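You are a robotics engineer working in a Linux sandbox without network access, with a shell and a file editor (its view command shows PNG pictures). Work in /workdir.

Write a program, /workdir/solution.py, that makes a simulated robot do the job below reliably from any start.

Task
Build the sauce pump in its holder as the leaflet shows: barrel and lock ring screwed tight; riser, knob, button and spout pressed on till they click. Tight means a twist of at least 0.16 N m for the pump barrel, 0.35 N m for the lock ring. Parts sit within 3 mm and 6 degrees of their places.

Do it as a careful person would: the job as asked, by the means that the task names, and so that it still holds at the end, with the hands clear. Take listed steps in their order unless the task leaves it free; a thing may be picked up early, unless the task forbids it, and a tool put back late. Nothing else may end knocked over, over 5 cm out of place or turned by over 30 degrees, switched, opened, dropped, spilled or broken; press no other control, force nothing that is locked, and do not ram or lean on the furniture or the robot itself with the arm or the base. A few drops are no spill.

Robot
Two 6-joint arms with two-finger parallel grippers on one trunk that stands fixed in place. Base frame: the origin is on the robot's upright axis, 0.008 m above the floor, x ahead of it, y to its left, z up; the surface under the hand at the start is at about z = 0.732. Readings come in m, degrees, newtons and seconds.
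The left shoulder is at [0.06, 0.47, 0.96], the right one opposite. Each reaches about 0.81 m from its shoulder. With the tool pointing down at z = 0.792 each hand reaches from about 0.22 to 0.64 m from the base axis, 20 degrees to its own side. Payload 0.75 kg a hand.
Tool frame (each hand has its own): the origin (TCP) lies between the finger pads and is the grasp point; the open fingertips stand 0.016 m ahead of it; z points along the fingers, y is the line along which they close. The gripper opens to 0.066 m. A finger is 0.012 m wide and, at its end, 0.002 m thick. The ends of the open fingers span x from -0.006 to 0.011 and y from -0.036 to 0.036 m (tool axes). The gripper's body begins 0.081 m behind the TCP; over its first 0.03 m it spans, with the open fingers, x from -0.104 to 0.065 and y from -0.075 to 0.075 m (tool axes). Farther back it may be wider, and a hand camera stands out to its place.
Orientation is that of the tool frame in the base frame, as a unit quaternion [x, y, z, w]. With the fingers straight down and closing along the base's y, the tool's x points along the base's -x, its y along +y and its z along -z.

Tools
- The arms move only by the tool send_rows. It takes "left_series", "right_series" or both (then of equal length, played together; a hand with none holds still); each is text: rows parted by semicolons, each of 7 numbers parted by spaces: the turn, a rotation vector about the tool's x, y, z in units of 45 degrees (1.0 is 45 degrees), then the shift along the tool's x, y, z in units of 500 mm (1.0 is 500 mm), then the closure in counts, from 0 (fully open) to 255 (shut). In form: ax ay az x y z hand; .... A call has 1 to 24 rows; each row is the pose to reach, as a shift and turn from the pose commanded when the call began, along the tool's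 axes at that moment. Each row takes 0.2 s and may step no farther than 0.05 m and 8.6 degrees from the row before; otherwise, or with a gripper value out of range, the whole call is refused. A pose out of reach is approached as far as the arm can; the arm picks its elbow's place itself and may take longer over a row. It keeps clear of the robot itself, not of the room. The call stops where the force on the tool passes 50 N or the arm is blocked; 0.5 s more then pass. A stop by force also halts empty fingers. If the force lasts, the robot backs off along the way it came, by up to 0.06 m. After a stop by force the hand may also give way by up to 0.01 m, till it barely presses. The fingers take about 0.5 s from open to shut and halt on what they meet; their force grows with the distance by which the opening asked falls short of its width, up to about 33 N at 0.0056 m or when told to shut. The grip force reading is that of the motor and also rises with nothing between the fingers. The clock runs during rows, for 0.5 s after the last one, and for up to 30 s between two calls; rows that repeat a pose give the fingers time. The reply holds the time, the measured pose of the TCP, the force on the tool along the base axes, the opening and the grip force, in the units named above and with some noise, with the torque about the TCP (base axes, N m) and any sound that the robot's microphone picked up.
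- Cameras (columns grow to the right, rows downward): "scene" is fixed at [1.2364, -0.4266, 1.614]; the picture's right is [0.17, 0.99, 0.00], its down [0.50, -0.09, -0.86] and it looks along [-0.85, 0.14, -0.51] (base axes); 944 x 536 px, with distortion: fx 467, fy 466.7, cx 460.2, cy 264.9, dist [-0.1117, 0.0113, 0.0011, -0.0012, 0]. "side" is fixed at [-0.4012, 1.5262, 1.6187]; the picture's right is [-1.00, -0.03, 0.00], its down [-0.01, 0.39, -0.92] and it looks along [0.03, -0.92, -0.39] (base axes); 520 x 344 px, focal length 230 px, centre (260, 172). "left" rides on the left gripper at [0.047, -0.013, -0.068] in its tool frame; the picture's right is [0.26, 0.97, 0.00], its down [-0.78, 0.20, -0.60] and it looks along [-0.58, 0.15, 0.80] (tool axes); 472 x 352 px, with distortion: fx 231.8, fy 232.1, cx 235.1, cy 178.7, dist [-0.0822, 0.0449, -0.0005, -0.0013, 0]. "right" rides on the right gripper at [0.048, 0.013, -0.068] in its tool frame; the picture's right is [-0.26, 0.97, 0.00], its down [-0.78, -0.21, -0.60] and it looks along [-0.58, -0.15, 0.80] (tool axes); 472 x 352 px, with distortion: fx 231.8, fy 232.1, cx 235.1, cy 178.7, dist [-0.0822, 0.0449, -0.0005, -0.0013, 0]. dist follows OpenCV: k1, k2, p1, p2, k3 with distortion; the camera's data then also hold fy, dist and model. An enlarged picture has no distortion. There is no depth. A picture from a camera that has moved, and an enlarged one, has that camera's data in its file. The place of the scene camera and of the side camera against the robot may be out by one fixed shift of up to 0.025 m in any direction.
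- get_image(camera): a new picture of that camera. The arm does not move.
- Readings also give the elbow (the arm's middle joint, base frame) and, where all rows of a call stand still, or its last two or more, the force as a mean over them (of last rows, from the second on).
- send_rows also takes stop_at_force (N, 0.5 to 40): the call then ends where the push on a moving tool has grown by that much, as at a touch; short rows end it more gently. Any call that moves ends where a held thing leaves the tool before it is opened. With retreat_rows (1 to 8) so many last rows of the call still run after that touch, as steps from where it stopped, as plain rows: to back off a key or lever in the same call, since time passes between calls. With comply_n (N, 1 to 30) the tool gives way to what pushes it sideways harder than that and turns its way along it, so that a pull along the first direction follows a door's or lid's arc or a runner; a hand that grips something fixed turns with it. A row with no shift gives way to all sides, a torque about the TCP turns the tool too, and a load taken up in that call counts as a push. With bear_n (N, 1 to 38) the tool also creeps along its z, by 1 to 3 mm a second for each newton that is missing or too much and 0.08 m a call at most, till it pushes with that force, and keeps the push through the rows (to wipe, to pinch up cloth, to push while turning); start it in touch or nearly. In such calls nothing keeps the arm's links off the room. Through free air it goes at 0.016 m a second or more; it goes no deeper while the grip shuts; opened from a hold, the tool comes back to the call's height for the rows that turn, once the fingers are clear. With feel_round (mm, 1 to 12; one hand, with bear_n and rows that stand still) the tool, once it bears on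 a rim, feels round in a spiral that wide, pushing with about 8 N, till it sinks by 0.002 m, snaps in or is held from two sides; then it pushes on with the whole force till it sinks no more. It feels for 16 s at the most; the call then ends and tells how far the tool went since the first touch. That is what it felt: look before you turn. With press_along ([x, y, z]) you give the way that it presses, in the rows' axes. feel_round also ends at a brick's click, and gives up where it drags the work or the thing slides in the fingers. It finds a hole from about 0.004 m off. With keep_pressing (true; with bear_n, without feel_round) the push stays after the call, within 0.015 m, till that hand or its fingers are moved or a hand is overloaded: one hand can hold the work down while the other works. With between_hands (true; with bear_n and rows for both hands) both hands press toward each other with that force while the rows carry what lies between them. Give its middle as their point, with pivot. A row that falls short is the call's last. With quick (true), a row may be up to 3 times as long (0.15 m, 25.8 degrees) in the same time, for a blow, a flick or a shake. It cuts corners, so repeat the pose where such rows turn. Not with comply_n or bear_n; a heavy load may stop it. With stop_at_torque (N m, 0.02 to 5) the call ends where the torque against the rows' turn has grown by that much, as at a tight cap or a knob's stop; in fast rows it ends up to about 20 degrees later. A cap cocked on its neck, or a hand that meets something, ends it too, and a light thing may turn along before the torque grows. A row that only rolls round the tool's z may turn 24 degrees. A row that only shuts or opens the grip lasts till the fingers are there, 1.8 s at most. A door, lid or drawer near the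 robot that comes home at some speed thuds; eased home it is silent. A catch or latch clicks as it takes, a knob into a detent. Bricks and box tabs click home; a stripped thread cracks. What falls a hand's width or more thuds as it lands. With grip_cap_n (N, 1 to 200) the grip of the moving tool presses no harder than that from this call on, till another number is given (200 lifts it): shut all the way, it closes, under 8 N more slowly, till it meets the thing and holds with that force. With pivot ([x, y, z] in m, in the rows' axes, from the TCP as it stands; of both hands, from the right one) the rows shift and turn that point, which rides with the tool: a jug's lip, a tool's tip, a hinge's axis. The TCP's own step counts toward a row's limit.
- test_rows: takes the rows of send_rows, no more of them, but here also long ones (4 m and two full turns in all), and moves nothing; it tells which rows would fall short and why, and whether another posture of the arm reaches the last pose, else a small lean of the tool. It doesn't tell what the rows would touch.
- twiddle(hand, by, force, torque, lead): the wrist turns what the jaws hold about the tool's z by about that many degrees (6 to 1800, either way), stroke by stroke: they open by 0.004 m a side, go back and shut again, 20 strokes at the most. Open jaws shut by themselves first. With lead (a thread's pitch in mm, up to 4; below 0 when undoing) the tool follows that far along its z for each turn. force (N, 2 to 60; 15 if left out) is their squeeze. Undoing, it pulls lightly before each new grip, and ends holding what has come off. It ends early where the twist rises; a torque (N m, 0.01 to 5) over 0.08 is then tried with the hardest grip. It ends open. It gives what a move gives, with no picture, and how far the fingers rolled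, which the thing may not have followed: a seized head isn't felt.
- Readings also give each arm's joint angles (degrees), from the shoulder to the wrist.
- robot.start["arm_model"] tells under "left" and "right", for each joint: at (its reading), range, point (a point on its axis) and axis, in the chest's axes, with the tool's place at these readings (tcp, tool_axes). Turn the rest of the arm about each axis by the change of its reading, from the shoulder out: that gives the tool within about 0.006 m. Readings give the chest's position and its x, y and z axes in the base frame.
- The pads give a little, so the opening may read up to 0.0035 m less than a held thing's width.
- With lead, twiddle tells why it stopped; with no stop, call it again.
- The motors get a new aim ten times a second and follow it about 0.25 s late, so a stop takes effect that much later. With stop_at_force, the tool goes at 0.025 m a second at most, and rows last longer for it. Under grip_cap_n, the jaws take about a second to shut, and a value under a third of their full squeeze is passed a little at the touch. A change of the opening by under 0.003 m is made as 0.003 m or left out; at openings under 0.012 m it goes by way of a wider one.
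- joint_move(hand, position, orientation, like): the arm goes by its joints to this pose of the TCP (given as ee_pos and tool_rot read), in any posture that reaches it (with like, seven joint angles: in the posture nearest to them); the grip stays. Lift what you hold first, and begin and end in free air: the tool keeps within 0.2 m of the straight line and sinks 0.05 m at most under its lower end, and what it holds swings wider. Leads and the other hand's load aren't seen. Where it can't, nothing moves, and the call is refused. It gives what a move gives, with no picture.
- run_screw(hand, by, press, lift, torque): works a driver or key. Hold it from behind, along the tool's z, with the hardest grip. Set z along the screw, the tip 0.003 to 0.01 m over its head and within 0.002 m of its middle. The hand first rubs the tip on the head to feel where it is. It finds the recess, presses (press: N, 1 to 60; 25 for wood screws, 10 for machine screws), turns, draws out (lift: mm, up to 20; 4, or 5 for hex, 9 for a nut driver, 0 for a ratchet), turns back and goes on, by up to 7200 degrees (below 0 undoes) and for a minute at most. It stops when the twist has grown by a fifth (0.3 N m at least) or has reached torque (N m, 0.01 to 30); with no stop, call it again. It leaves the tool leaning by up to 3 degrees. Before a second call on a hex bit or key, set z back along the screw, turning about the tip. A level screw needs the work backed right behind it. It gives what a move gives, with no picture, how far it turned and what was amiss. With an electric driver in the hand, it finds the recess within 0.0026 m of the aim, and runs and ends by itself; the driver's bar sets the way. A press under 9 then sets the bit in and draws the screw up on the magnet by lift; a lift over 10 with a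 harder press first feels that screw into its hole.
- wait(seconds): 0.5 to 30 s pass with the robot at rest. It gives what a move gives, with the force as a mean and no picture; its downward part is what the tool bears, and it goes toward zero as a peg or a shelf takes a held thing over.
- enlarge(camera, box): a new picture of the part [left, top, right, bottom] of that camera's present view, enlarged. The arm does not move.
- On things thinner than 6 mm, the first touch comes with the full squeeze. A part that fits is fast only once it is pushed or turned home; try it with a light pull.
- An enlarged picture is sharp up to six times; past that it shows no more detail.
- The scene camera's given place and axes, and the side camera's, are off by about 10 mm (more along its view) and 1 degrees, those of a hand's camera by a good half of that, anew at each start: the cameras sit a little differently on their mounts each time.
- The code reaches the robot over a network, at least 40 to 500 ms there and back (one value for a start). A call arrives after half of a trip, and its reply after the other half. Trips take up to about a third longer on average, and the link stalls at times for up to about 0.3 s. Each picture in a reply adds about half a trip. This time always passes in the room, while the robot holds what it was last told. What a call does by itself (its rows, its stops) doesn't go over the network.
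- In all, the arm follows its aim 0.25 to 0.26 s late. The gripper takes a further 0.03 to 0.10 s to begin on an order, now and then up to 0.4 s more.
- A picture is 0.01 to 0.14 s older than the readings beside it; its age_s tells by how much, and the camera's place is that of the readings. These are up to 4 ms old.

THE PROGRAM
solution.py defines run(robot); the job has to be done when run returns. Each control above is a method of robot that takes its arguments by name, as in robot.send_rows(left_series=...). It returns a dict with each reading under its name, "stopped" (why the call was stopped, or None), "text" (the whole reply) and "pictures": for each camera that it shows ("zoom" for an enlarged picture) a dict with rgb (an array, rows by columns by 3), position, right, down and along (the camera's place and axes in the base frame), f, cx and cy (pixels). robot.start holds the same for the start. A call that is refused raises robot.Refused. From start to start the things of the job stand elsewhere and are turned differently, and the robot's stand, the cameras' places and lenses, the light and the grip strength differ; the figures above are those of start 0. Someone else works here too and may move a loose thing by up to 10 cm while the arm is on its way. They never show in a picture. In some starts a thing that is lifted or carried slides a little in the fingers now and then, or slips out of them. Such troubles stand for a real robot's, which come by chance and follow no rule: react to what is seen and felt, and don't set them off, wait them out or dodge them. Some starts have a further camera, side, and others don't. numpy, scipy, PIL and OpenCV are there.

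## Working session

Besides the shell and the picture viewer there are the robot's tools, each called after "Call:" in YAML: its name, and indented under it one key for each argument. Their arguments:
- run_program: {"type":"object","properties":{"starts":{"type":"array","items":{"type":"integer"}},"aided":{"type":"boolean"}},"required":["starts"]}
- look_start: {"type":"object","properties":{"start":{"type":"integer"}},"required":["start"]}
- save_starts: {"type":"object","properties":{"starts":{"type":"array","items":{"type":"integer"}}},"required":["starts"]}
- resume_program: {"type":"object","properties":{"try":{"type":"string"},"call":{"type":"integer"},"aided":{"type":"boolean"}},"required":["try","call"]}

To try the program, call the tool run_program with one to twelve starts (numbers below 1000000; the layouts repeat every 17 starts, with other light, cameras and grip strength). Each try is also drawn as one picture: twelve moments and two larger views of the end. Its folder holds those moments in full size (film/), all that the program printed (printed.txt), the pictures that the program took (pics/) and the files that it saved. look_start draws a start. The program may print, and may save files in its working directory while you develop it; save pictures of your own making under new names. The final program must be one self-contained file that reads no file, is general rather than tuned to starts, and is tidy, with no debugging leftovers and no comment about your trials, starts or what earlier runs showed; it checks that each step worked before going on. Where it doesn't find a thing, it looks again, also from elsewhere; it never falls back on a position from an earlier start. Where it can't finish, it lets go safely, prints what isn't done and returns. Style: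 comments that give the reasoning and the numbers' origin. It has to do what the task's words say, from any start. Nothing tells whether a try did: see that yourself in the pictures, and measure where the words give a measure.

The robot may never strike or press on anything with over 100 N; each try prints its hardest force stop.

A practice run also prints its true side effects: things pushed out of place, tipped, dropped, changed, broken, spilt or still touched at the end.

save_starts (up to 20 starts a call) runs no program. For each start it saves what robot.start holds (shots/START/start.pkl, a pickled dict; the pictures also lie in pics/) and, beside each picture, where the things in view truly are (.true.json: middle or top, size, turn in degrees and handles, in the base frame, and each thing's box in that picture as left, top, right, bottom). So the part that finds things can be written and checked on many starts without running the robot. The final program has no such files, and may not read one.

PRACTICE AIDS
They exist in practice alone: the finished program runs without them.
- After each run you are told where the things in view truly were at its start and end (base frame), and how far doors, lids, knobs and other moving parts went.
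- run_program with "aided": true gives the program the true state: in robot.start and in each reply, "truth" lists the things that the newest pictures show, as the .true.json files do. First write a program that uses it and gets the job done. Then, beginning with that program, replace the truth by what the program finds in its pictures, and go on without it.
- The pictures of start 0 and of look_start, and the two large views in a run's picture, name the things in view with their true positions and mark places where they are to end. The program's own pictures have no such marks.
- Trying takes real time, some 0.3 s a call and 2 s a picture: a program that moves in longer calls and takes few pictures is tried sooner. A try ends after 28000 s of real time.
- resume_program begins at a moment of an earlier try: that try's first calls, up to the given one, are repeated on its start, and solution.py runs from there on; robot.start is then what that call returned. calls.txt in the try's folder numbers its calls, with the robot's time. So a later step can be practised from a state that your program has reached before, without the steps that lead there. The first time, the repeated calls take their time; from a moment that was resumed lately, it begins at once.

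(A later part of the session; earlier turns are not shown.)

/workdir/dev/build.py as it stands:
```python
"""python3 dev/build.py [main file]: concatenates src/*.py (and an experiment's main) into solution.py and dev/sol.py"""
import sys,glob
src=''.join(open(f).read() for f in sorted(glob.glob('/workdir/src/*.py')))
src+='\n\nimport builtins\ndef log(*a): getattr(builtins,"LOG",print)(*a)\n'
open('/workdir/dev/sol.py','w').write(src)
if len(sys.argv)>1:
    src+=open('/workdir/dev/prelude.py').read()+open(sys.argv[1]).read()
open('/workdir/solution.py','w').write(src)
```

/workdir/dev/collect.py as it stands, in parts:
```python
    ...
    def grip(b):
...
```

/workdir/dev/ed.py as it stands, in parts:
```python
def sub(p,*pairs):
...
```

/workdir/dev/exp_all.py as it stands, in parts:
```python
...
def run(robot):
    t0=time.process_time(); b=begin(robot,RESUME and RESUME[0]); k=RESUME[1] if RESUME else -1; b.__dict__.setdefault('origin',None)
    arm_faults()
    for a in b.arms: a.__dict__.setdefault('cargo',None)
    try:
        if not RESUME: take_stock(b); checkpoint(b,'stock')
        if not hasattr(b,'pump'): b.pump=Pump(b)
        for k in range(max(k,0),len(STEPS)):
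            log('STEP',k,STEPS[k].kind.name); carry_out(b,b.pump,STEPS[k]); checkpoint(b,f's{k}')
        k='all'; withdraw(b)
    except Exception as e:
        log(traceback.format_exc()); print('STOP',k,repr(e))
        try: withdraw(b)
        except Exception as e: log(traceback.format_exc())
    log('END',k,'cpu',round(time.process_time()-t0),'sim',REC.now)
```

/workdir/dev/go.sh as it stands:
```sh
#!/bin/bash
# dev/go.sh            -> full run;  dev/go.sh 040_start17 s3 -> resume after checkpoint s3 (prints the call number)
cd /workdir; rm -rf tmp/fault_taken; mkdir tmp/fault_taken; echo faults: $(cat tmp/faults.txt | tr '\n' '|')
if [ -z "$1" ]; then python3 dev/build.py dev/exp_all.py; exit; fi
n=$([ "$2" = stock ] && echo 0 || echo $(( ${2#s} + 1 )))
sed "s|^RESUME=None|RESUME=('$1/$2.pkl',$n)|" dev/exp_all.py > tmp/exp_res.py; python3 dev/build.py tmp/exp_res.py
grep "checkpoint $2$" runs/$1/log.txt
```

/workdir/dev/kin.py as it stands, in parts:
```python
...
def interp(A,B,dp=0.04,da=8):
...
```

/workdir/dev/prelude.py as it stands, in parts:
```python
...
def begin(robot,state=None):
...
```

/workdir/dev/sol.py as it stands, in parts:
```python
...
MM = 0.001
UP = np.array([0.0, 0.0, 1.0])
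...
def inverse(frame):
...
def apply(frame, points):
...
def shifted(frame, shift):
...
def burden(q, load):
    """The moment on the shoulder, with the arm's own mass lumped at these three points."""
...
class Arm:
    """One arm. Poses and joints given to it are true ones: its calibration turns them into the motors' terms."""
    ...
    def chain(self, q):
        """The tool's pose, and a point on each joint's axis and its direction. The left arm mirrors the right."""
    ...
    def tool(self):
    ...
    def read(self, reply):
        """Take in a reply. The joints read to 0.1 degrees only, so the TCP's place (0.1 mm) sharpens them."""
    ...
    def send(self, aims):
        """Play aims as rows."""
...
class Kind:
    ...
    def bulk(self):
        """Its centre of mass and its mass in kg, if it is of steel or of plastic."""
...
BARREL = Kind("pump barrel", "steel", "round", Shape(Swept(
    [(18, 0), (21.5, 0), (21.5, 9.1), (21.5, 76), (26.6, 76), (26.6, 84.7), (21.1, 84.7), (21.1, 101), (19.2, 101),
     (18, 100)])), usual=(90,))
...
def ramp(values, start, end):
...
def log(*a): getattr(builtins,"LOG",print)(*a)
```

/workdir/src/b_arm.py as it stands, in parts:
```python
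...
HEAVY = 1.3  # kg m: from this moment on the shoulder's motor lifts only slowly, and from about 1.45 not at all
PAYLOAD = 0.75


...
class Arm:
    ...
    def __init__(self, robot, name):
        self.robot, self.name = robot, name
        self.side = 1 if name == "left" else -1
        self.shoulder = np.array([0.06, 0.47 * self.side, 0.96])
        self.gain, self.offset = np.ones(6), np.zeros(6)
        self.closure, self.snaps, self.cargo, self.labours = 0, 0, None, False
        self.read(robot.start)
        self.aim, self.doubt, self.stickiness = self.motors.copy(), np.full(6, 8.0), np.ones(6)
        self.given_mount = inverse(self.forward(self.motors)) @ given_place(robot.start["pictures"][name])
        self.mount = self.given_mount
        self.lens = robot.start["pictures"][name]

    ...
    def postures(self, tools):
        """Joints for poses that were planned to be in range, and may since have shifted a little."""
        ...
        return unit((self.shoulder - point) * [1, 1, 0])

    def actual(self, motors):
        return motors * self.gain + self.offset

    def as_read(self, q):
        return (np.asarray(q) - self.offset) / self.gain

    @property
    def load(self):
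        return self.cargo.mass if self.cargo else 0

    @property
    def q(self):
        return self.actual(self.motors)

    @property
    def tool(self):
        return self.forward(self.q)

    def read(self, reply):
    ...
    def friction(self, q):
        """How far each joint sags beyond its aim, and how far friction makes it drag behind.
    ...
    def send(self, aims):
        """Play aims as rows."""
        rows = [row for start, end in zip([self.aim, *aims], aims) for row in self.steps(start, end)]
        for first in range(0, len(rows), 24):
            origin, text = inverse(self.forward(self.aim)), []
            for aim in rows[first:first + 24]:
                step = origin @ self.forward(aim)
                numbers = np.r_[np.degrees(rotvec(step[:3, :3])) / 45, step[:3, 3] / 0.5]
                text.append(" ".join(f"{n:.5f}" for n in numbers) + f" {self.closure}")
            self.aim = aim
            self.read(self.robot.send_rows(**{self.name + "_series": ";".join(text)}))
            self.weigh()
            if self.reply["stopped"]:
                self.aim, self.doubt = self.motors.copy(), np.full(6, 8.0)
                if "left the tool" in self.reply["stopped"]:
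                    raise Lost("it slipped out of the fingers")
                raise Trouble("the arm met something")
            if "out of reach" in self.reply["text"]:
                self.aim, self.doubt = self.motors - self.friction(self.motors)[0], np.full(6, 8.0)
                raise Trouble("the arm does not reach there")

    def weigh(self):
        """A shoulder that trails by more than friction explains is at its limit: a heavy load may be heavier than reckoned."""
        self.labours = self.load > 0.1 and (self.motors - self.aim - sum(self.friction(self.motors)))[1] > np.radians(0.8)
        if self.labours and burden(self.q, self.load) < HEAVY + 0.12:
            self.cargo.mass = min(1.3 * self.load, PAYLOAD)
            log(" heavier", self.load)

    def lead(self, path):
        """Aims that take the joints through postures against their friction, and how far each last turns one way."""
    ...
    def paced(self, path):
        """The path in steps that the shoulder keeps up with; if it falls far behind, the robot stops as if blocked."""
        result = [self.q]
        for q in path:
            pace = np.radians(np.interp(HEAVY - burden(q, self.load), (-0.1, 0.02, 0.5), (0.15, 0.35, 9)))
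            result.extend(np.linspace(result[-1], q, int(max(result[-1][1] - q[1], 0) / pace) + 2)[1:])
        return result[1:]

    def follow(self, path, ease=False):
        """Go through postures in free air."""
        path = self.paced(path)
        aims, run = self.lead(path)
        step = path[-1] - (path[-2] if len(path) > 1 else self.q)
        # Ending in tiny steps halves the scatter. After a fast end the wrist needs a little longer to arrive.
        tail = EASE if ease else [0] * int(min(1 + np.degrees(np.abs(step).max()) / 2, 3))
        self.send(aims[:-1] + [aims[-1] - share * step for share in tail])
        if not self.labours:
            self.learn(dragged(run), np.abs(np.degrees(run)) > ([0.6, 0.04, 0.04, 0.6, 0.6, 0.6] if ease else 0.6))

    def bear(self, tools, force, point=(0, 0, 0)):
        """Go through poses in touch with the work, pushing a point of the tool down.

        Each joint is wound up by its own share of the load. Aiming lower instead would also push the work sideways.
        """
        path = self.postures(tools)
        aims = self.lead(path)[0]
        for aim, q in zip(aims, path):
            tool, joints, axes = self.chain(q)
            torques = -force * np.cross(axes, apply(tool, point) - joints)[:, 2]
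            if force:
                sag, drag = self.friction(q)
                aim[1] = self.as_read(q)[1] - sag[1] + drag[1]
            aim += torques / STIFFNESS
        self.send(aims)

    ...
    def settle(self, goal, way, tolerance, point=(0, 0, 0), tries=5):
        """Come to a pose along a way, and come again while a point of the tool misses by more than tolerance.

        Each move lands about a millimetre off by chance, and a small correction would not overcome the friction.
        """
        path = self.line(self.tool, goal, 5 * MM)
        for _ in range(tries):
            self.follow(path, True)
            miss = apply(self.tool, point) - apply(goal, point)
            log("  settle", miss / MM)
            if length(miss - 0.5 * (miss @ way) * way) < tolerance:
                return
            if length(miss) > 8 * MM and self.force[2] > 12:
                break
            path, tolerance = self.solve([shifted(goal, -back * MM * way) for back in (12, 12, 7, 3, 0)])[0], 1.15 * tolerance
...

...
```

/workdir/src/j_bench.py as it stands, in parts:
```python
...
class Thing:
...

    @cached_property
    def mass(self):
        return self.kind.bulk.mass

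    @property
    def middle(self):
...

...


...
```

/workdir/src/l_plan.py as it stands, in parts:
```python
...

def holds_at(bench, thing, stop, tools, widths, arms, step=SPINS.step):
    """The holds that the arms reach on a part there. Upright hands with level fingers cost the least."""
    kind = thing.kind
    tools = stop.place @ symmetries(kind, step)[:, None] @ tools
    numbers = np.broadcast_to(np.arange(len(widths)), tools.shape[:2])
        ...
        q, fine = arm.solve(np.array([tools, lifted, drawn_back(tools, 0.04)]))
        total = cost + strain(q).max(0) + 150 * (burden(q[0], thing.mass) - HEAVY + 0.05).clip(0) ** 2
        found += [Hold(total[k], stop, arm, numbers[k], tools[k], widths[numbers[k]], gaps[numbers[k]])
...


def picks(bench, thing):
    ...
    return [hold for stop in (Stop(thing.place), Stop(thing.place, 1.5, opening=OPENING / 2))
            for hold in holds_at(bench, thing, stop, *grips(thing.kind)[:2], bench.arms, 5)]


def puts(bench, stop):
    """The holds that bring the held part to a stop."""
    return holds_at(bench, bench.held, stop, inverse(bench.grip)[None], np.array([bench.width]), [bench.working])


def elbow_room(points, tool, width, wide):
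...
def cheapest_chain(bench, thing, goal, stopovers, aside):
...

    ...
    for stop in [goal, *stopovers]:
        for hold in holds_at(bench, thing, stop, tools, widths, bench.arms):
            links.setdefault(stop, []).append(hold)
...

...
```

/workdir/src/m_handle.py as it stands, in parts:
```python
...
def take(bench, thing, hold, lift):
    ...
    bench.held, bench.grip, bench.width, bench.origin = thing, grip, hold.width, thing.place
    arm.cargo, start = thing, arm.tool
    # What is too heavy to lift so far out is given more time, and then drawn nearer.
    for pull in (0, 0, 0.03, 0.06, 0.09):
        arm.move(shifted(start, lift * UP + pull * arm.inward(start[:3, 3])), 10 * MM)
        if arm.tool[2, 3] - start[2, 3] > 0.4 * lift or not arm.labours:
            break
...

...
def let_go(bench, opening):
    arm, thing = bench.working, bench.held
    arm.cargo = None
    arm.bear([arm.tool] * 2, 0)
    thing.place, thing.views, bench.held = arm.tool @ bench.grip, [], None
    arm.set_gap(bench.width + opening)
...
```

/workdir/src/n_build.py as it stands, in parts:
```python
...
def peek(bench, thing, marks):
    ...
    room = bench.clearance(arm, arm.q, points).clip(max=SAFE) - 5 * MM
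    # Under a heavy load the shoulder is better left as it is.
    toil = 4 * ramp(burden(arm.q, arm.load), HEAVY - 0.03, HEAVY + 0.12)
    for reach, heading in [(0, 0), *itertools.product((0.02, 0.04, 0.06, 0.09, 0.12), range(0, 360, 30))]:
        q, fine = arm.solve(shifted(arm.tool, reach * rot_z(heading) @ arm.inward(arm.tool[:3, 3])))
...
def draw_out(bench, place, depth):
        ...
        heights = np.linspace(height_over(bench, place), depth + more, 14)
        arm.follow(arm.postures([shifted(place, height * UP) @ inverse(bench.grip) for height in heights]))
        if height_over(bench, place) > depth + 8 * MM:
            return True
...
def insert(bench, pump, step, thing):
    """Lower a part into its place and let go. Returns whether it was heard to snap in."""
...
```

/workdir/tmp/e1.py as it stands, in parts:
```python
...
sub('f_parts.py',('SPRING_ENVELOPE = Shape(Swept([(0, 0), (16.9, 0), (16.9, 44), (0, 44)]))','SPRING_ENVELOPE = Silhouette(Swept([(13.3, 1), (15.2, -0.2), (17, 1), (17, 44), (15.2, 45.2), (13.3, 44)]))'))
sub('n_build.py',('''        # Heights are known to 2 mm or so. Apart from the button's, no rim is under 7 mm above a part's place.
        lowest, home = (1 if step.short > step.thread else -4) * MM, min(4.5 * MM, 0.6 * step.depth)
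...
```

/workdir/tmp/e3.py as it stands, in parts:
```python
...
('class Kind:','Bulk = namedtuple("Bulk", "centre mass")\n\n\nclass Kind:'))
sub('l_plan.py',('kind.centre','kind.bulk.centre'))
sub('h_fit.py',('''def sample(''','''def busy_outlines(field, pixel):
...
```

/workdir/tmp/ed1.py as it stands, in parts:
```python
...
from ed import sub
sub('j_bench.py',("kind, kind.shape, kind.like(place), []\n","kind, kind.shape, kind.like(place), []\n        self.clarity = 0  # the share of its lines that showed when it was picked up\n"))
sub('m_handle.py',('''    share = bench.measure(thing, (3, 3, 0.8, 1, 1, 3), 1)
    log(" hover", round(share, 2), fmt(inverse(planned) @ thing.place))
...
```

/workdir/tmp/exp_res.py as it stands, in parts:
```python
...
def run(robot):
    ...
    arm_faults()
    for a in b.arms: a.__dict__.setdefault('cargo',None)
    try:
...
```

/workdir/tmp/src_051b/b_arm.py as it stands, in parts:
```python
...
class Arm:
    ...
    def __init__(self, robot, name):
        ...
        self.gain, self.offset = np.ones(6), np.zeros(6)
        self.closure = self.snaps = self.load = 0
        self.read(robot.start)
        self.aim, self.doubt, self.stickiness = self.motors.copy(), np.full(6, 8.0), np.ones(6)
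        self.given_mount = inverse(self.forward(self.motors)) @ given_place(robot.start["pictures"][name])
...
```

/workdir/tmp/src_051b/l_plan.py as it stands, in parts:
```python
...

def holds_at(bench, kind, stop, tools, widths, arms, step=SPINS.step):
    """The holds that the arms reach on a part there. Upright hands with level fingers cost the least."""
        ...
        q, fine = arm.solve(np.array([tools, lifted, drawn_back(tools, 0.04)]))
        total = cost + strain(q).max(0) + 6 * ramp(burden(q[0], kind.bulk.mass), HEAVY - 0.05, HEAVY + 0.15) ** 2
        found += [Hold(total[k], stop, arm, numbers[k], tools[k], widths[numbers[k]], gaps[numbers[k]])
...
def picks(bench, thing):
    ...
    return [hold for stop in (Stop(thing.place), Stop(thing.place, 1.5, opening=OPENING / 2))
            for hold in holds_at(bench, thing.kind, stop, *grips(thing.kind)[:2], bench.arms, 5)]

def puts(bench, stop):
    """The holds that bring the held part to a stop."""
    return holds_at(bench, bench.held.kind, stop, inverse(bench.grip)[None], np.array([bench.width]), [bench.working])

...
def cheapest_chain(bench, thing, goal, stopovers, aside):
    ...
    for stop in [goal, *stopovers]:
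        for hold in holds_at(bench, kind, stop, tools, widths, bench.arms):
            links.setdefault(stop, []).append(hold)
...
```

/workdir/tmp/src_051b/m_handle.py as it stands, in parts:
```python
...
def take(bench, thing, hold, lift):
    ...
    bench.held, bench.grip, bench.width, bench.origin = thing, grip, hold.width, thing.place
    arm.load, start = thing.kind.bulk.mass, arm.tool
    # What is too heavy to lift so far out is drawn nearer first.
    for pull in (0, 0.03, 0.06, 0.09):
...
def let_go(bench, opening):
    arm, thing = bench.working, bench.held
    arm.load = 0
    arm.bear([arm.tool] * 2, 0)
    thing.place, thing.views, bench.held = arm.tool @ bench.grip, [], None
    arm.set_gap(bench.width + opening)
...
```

Call:
resume_program:
  try: "055_start100"
  call: 260
  aided: true

```text
start 100: the program ran to its end; ended at 835 s after 25 calls; force stops 0; side effects: sp barrel is still touched; picture: runs/056_start100/film.png
truly, at the start (base frame, m): valve block middle [0.444, 0.127, 0.758], turned -175.0 degrees; valve ball middle [0.651, -0.158, 0.749], turned -8.0 degrees; valve ball middle [0.611, -0.076, 0.749], turned -56.0 degrees; return spring middle [0.645, 0.198, 0.764], turned 157.0 degrees; piston middle [0.487, 0.265, 0.794], turned 12.0 degrees; rod guide middle [0.548, 0.155, 0.753], turned -95.0 degrees; pump lid middle [0.399, -0.253, 0.748], turned -82.0 degrees; portion ring middle [0.475, -0.402, 0.746], turned 26.0 degrees; portion ring middle [0.324, -0.535, 0.746], turned -85.0 degrees; pump barrel middle [0.334, -0.046, 0.766], turned -61.0 degrees; riser pipe middle [0.359, -0.453, 0.756], turned 18.0 degrees; lock ring middle [0.621, 0.068, 0.752], turned -95.0 degrees; pump knob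 middle [0.57, -0.163, 0.753], turned -141.0 degrees; colour button middle [0.389, -0.372, 0.749], turned 69.0 degrees; spout middle [0.645, -0.308, 0.754], turned -111.0 degrees; drying board middle [0.594, -0.325, 0.752], turned -78.0 degrees
truly, at the end (base frame, m): valve block middle [0.493, -0.049, 0.763], turned -91.0 degrees; return spring middle [0.594, 0.135, 0.764], turned 157.0 degrees; piston middle [0.487, 0.265, 0.794], turned 12.0 degrees; rod guide middle [0.548, 0.155, 0.753], turned -95.0 degrees; pump lid middle [0.399, -0.253, 0.748], turned -82.0 degrees; pump barrel middle [0.504, 0.027, 0.889], turned -166.0 degrees; riser pipe middle [0.359, -0.453, 0.756], turned 18.0 degrees; lock ring middle [0.621, 0.068, 0.752], turned -95.0 degrees; pump knob middle [0.57, -0.163, 0.753], turned -141.0 degrees; spout middle [0.645, -0.308, 0.754], turned -111.0 degrees; pump leaflet middle [0.783, 0.091, 0.874], turned -91.0 degrees; drying board middle [0.594, -0.325, 0.752], turned -78.0 degrees
start 693.1 [ 44.81  79.65 -64.19  35.11] lag 0.0 tau 1.5 z 0.829
up elbow 695.1 [ 44.85  73.54 -63.5   35.04] lag 2.5 tau 6.0 z 0.867
plain5 697.9 [ 44.83  73.41 -62.7   34.93] lag 5.0 tau 7.9 z 0.867
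plain6 700.6 [ 44.82  73.41 -62.2   34.93] lag 6.0 tau 9.6 z 0.866
rest 702.0 [ 44.81  73.45 -61.79  34.86] lag 2.5 tau 4.8 z 0.865
jog1 704.8 [ 44.86  72.66 -61.09  34.94] lag 5.5 tau 8.5 z 0.869
rest 706.1 [ 44.84  72.68 -61.01  34.91] lag 2.5 tau 5.6 z 0.869
jog2 709.1 [ 44.84  71.63 -60.29  34.83] lag 5.5 tau 7.6 z 0.875
rest 710.5 [ 44.83  71.67 -59.79  34.86] lag 2.5 tau 5.8 z 0.874
jog22 713.8 [ 44.86  70.91 -59.3   34.81] lag 5.5 tau 7.3 z 0.878
rest 715.2 [ 44.83  70.94 -58.89  34.84] lag 2.5 tau 5.1 z 0.878
jog44 718.6 [ 44.85  70.14 -57.9   35.15] lag 5.5 tau 7.8 z 0.881
rest 719.9 [ 44.83  70.16 -57.59  35.15] lag 2.5 tau 5.8 z 0.881
plain5 722.7 [ 44.84  70.17 -57.19  35.16] lag 5.5 tau 8.1 z 0.88
dip 724.5 [ 45.21  68.14 -56.6   35.16] lag 0.1 tau 3.8 z 0.889
plain5 727.4 [ 45.24  68.12 -56.39  35.03] lag 5.5 tau 8.4 z 0.889
rest 729.0 [ 45.24  68.12 -56.3   34.93] lag 1.2 tau 4.4 z 0.889
wait 759.8 [ 45.23  68.12 -56.2   34.95] lag 1.2 tau 4.6 z 0.889
plain5 762.7 [ 45.23  68.11 -55.7   34.93] lag 5.5 tau 9.1 z 0.888
rest 764.3 [ 45.22  68.13 -55.7   34.94] lag 1.2 tau 4.4 z 0.888
wait 795.0 [ 45.22  68.12 -55.7   34.94] lag 1.2 tau 4.4 z 0.888
plain5 798.0 [ 45.25  67.82 -54.89  35.12] lag 5.5 tau 8.2 z 0.888
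rest 799.5 [ 45.27  67.75 -54.49  35.34] lag 1.2 tau 5.0 z 0.888
wait 830.3 [ 45.26  67.73 -54.39  35.33] lag 1.2 tau 4.7 z 0.888
plain5 833.2 [ 45.23  67.77 -54.39  35.36] lag 5.5 tau 8.0 z 0.888
rest 834.8 [ 45.23  67.74 -53.59  35.54] lag 1.2 tau 4.6 z 0.887
```

```bash
cd /workdir && cat > tmp/exp_j.py <<'E'
def run(robot):
    b=begin(robot,'054_start100/s2.pkl'); a=b.arms[1]; a.read(robot.start); a.aim=a.motors.copy()
    a.cargo=[t for t in b.things if t.kind is BARREL][0]; a.cargo.mass=.75
    def show(tag):
        T,J,A=a.chain(a.motors); tau=np.cross(A,T[:3,3]-J)@a.force+A@a.moment
        print(tag,round(a.reply['time_s'],1),np.degrees(a.motors[[1,2,3,4]]).round(1),'lag',np.degrees(a.motors-a.aim)[1].round(1),'tau',tau[1].round(1),'z',a.tool[2,3].round(3),'B',burden(a.motors,.4).round(2))
    def to(tag,sh,el,n,hold=3):
        q=a.aim.copy(); q[1:3]=np.radians([sh,el])
        try: a.send(list(np.linspace(a.aim,q,n+1)[1:])+[q]*hold)
        except Trouble as e: tag+=' blocked'
        show(tag)
    show('start')
    to('elbow up',43,65,4)
    to('dip',50,58,5,0)
    to('lift',44.5,58,1,10)
    to('in',43,66,2,0); to('in',42,69,2,8)
    for k in range(6):
        s=np.degrees(a.motors[1]); to('lift',s-5.5,np.degrees(a.aim[2])+max(0,(a.tool[2,3]-.85)/.007),1,12)
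    s=np.degrees(a.motors[1])
    if s<42:
        to('out',45,72,8,0); to('lift',40,72,1,10)
        to('out',45,72,8,2); a.read(REC.wait(seconds=30)); to('lift',40,72,1,10)
E
python3 dev/build.py tmp/exp_j.py
```

```text
(no output)
```

Call:
resume_program:
  try: "055_start100"
  call: 260
  aided: true

```text
start 100: the program ran to its end; ended at 724 s after 11 calls; force stops 0; side effects: sp barrel is still touched; picture: runs/057_start100/film.png
truly, at the start (base frame, m): valve block middle [0.444, 0.127, 0.758], turned -175.0 degrees; valve ball middle [0.651, -0.158, 0.749], turned -8.0 degrees; valve ball middle [0.611, -0.076, 0.749], turned -56.0 degrees; return spring middle [0.645, 0.198, 0.764], turned 157.0 degrees; piston middle [0.487, 0.265, 0.794], turned 12.0 degrees; rod guide middle [0.548, 0.155, 0.753], turned -95.0 degrees; pump lid middle [0.399, -0.253, 0.748], turned -82.0 degrees; portion ring middle [0.475, -0.402, 0.746], turned 26.0 degrees; portion ring middle [0.324, -0.535, 0.746], turned -85.0 degrees; pump barrel middle [0.334, -0.046, 0.766], turned -61.0 degrees; riser pipe middle [0.359, -0.453, 0.756], turned 18.0 degrees; lock ring middle [0.621, 0.068, 0.752], turned -95.0 degrees; pump knob middle [0.57, -0.163, 0.753], turned -141.0 degrees; colour button middle [0.389, -0.372, 0.749], turned 69.0 degrees; spout middle [0.645, -0.308, 0.754], turned -111.0 degrees; drying board middle [0.594, -0.325, 0.752], turned -78.0 degrees
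truly, at the end (base frame, m): valve block middle [0.493, -0.049, 0.763], turned -91.0 degrees; valve ball middle [0.494, -0.02, 0.766], turned 64.0 degrees; return spring middle [0.594, 0.135, 0.764], turned 157.0 degrees; piston middle [0.487, 0.265, 0.794], turned 12.0 degrees; rod guide middle [0.548, 0.155, 0.753], turned -95.0 degrees; pump lid middle [0.399, -0.253, 0.748], turned -82.0 degrees; pump barrel middle [0.514, 0.01, 0.842], turned -168.0 degrees; riser pipe middle [0.359, -0.453, 0.756], turned 18.0 degrees; lock ring middle [0.621, 0.068, 0.752], turned -95.0 degrees; pump knob middle [0.57, -0.163, 0.753], turned -141.0 degrees; spout middle [0.645, -0.308, 0.754], turned -111.0 degrees; pump leaflet middle [0.783, 0.091, 0.874], turned -91.0 degrees; drying board middle [0.594, -0.325, 0.752], turned -78.0 degrees
start 693.1 [ 44.8  79.6 -64.2  35.1] lag 0.0 tau 1.5 z 0.829 B 1.22
elbow up 695.3 [ 44.9  65.9 -63.2  35.1] lag 1.9 tau 5.4 z 0.919 B 1.31
dip 697.0 [ 49.8  59.2 -63.1  35.1] lag -0.2 tau 2.9 z 0.911 B 1.35
lift 700.2 [ 49.8  58.8 -63.5  35.1] lag 5.3 tau 9.5 z 0.914 B 1.35
in blocked 701.8 [ 49.7  65.9 -63.2  35.3] lag 0.0 tau 2.5 z 0.863 B 1.32
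in blocked 703.4 [ 49.7  69.2 -63.8  35. ] lag 0.0 tau 2.7 z 0.841 B 1.3
lift 707.0 [ 49.7  69.2 -62.4  35.1] lag 5.5 tau 9.2 z 0.839 B 1.29
lift 710.3 [ 49.7  69.2 -62.4  35.1] lag 5.5 tau 8.0 z 0.839 B 1.29
lift 713.7 [ 49.7  69.2 -62.4  35.1] lag 5.5 tau 8.3 z 0.839 B 1.29
lift 717.0 [ 49.7  69.2 -62.4  35.1] lag 5.5 tau 9.2 z 0.839 B 1.29
lift 720.4 [ 49.7  69.2 -62.3  35. ] lag 5.5 tau 8.5 z 0.839 B 1.29
lift 723.8 [ 49.7  69.3 -63.1  35.2] lag 5.5 tau 8.3 z 0.84 B 1.29
```

```bash
cd /workdir && cat > tmp/e.py <<'E'
import sys; sys.path.insert(0,'dev')
from ed import sub
sub('b_arm.py',
("PAYLOAD = 0.75\n",""),
("        self.closure, self.snaps, self.cargo, self.labours = 0, 0, None, False\n","        self.closure = self.snaps = self.load = 0\n        self.taxed = False  # whether the shoulder has been at its limit with the present load\n"),
("    @property\n    def load(self):\n        return self.cargo.mass if self.cargo else 0\n\n",""),
("            self.weigh()\n","            self.taxed = self.labours() or self.taxed and self.load > 0\n"),
('''    def weigh(self):
        """A shoulder that trails by more than friction explains is at its limit: a heavy load may be heavier than reckoned."""
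        self.labours = self.load > 0.1 and (self.motors - self.aim - sum(self.friction(self.motors)))[1] > np.radians(0.8)
        if self.labours and burden(self.q, self.load) < HEAVY + 0.12:
            self.cargo.mass = min(1.3 * self.load, PAYLOAD)
            log(" heavier", self.load)
''','''    def labours(self):
        """Whether a heavy load makes the shoulder trail its aim by more than friction explains."""
        return self.load > 0.1 and (self.motors - self.aim - sum(self.friction(self.motors)))[1] > np.radians(0.8)

    def spared(self, path, point):
        """The path with the other joints making a taxed shoulder's small moves. The tool tilts a little about a point for it."""
        path = np.array(path)
        if self.taxed and np.abs(path[:, 1] - self.q[1]).max() < np.radians(2.5):
            for q in path:
                tool, joints, axes = self.chain(q)
                effects = np.hstack([np.cross(axes, apply(tool, point) - joints), 0.01 * axes])
                others = np.linalg.lstsq(np.delete(effects, 1, 0).T, effects[1], rcond=None)[0]
                q += np.insert(others, 1, -1) * (q[1] - self.q[1])
        return path
'''),
("            pace = np.radians(np.interp(HEAVY - burden(q, self.load), (-0.1, 0.02, 0.5), (0.15, 0.35, 9)))\n",
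 "            pace = np.radians(0.15 if self.taxed else max(18 * (HEAVY - burden(q, self.load)), 0.35))\n"),
("if not self.labours:","if not self.labours():"),
("        path = self.postures(tools)\n        aims = self.lead(path)[0]","        path = self.spared(self.postures(tools), point)\n        aims = self.lead(path)[0]"),
("            self.follow(path, True)\n","            self.follow(self.spared(path, point), True)\n"),
('log("  settle", miss / MM)','log("  settle", miss / MM, "taxed" * bool(self.taxed))'))
sub('j_bench.py',
("    @cached_property\n    def mass(self):\n        return self.kind.bulk.mass\n\n",""))
sub('l_plan.py',
("def holds_at(bench, thing, stop,","def holds_at(bench, kind, stop,"),
('''cost the least."""
    kind = thing.kind
''','''cost the least."""
'''),
("150 * (burden(q[0], thing.mass) - HEAVY + 0.05).clip(0) ** 2","6 * ramp(burden(q[0], kind.bulk.mass), HEAVY - 0.05, HEAVY + 0.15) ** 2"),
("for hold in holds_at(bench, thing, stop, *grips","for hold in holds_at(bench, thing.kind, stop, *grips"),
("holds_at(bench, bench.held, stop","holds_at(bench, bench.held.kind, stop"),
("in holds_at(bench, thing, stop, tools","in holds_at(bench, kind, stop, tools"))
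sub('m_handle.py',
("    arm.cargo, start = thing, arm.tool\n","    arm.load, start = thing.kind.bulk.mass, arm.tool\n"),
("or not arm.labours:","or not arm.taxed:"),
("bench.held\n    arm.cargo = None\n","bench.held\n    arm.load = 0\n"),
("None\n    arm.cargo = None\n","None\n    arm.load = 0\n"))
sub('n_build.py',
("    # Under a heavy load the shoulder is better left as it is.\n    toil = 4 * ramp(burden(arm.q, arm.load), HEAVY - 0.03, HEAVY + 0.12)\n",
 "    # Under a heavy load the shoulder is better left as it is.\n    toil = 10 if arm.taxed else 4 * ramp(burden(arm.q, arm.load), HEAVY - 0.1, HEAVY + 0.1)\n"),
("        arm.follow(arm.postures([shifted(place, height * UP) @ inverse(bench.grip) for height in heights]))\n",
 "        path = arm.postures([shifted(place, height * UP) @ inverse(bench.grip) for height in heights])\n        arm.follow(arm.spared(path, bench.grip[:3, 3]))\n"))
E
python3 tmp/e.py; sed -i "s|a.__dict__.setdefault('cargo',None)|a.__dict__.setdefault('taxed',False)|" dev/exp_all.py; dev/go.sh 054_start100 s2;  sed -i 's/range(max(k,0),len(STEPS))/range(max(k,0),5)/' tmp/exp_res.py && python3 dev/build.py tmp/exp_res.py
```

```text
faults:
[217] checkpoint s2
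```

Call:
resume_program:
  try: "054_start100"
  call: 217
  aided: true

```text
start 100: the program ran to its end; ended at 977 s after 177 calls; force stops 0; side effects: none; picture: runs/058_start100/film.png
truly, at the start (base frame, m): valve block middle [0.444, 0.127, 0.758], turned -175.0 degrees; valve ball middle [0.651, -0.158, 0.749], turned -8.0 degrees; valve ball middle [0.611, -0.076, 0.749], turned -56.0 degrees; return spring middle [0.645, 0.198, 0.764], turned 157.0 degrees; piston middle [0.487, 0.265, 0.794], turned 12.0 degrees; rod guide middle [0.548, 0.155, 0.753], turned -95.0 degrees; pump lid middle [0.399, -0.253, 0.748], turned -82.0 degrees; portion ring middle [0.475, -0.402, 0.746], turned 26.0 degrees; portion ring middle [0.324, -0.535, 0.746], turned -85.0 degrees; pump barrel middle [0.334, -0.046, 0.766], turned -61.0 degrees; riser pipe middle [0.359, -0.453, 0.756], turned 18.0 degrees; lock ring middle [0.621, 0.068, 0.752], turned -95.0 degrees; pump knob middle [0.57, -0.163, 0.753], turned -141.0 degrees; colour button middle [0.389, -0.372, 0.749], turned 69.0 degrees; spout middle [0.645, -0.308, 0.754], turned -111.0 degrees; drying board middle [0.594, -0.325, 0.752], turned -78.0 degrees
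truly, at the end (base frame, m): valve block middle [0.494, -0.047, 0.763], turned -94.0 degrees; return spring middle [0.594, 0.135, 0.764], turned 157.0 degrees; piston middle [0.487, 0.265, 0.794], turned 12.0 degrees; rod guide middle [0.548, 0.155, 0.753], turned -95.0 degrees; pump lid middle [0.399, -0.253, 0.748], turned -82.0 degrees; portion ring middle [0.475, -0.402, 0.746], turned 26.0 degrees; portion ring middle [0.324, -0.535, 0.746], turned -85.0 degrees; pump barrel middle [0.496, -0.019, 0.819], turned -93.0 degrees; riser pipe middle [0.491, -0.084, 0.823], turned -36.0 degrees; lock ring middle [0.621, 0.068, 0.752], turned -95.0 degrees; pump knob middle [0.57, -0.163, 0.753], turned -141.0 degrees; colour button middle [0.389, -0.372, 0.749], turned 69.0 degrees; spout middle [0.645, -0.308, 0.754], turned -111.0 degrees; ham rose middle [0.379, -0.687, 0.753], turned -109.0 degrees; ham rose middle [0.444, -0.687, 0.753], turned 106.0 degrees; ham dish middle [0.443, -0.69, 0.748], turned -92.0 degrees
```

```bash
cd /workdir && export OMP_NUM_THREADS=1 && grep "^\[" runs/058_start100/log.txt | sed '/stroke/q' | cut -c1-330 | head -50
```

```text
[217] FAULTS []
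[217] STEP 3 pump barrel
[217] plan pump barrel 3.6
[217] hold right lean 35 [ 0.34 -0.05  0.77] pick [ 67.  61.  53. -27.  90. 134.]
[220]  hover 0.51 [-1.31 -2.12 -0.25] [-0.5   0.96 -0.  ]
[221]   settle [ 0.81  0.51 -1.08] 
[222]  gap 0.0424 0.043
[225]  in hand 0.56 [ 0.55  0.38 -0.03] [-0.06  0.24 -0.07] 0.0424 [([0.333, -0.045, 0.793], -50.0, 86, [0.761, 0.824])] [0.335, -0.044, 0.791]
[225] plan pump barrel 2.1
[225] hold right lean 50 [ 0.5  -0.02  0.82] goal [34. 50. 72. 64. 44. 83.]
[232]  in hand 0.58 [0.02 0.01 0.03] [-0.02 -0.17 -0.02] 0.0424 [([0.497, -0.023, 0.847], -92.0, 1, [0.796, 0.898])] [0.499, -0.021, 0.847]
[234]  mouth 0.69 [-0.02 -0.27  0.83]
[236]   settle [-1.38 -1.03 -0.91] taxed
[237]   settle [-0.24  0.55 -0.58] taxed
[245]  path (1.0 -0.1 8.1 F-6) (1.4 0.8 7.6 F-6) (-1.4 -0.2 1.2 F-3) (0.3 1.6 0.3 F-1) (0.4 2.1 0.3 F1) (0.4 1.8 0.4 F2) (0.1 1.2 0.4 F3) (0.1 1.2 0.4 F5)
[245]  release [([0.496, -0.02, 0.823], -94.0, 0, [0.772, 0.873])]
[249]  after 0.55 [ 1.08 -0.6  -0.66] [-0.06 -0.02  0.  ] [([0.496, -0.02, 0.823], -95.0, 0, [0.772, 0.873])]
[249]  stroke right 120 lean 25 [[39.0, 60.0, 34.0, 23.0, 76.0, -69.0], [53.0, 60.0, 34.0, -23.0, 76.0, 69.0]]
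```

```bash
cd /workdir
dev/go.sh
```

```text
faults:
```

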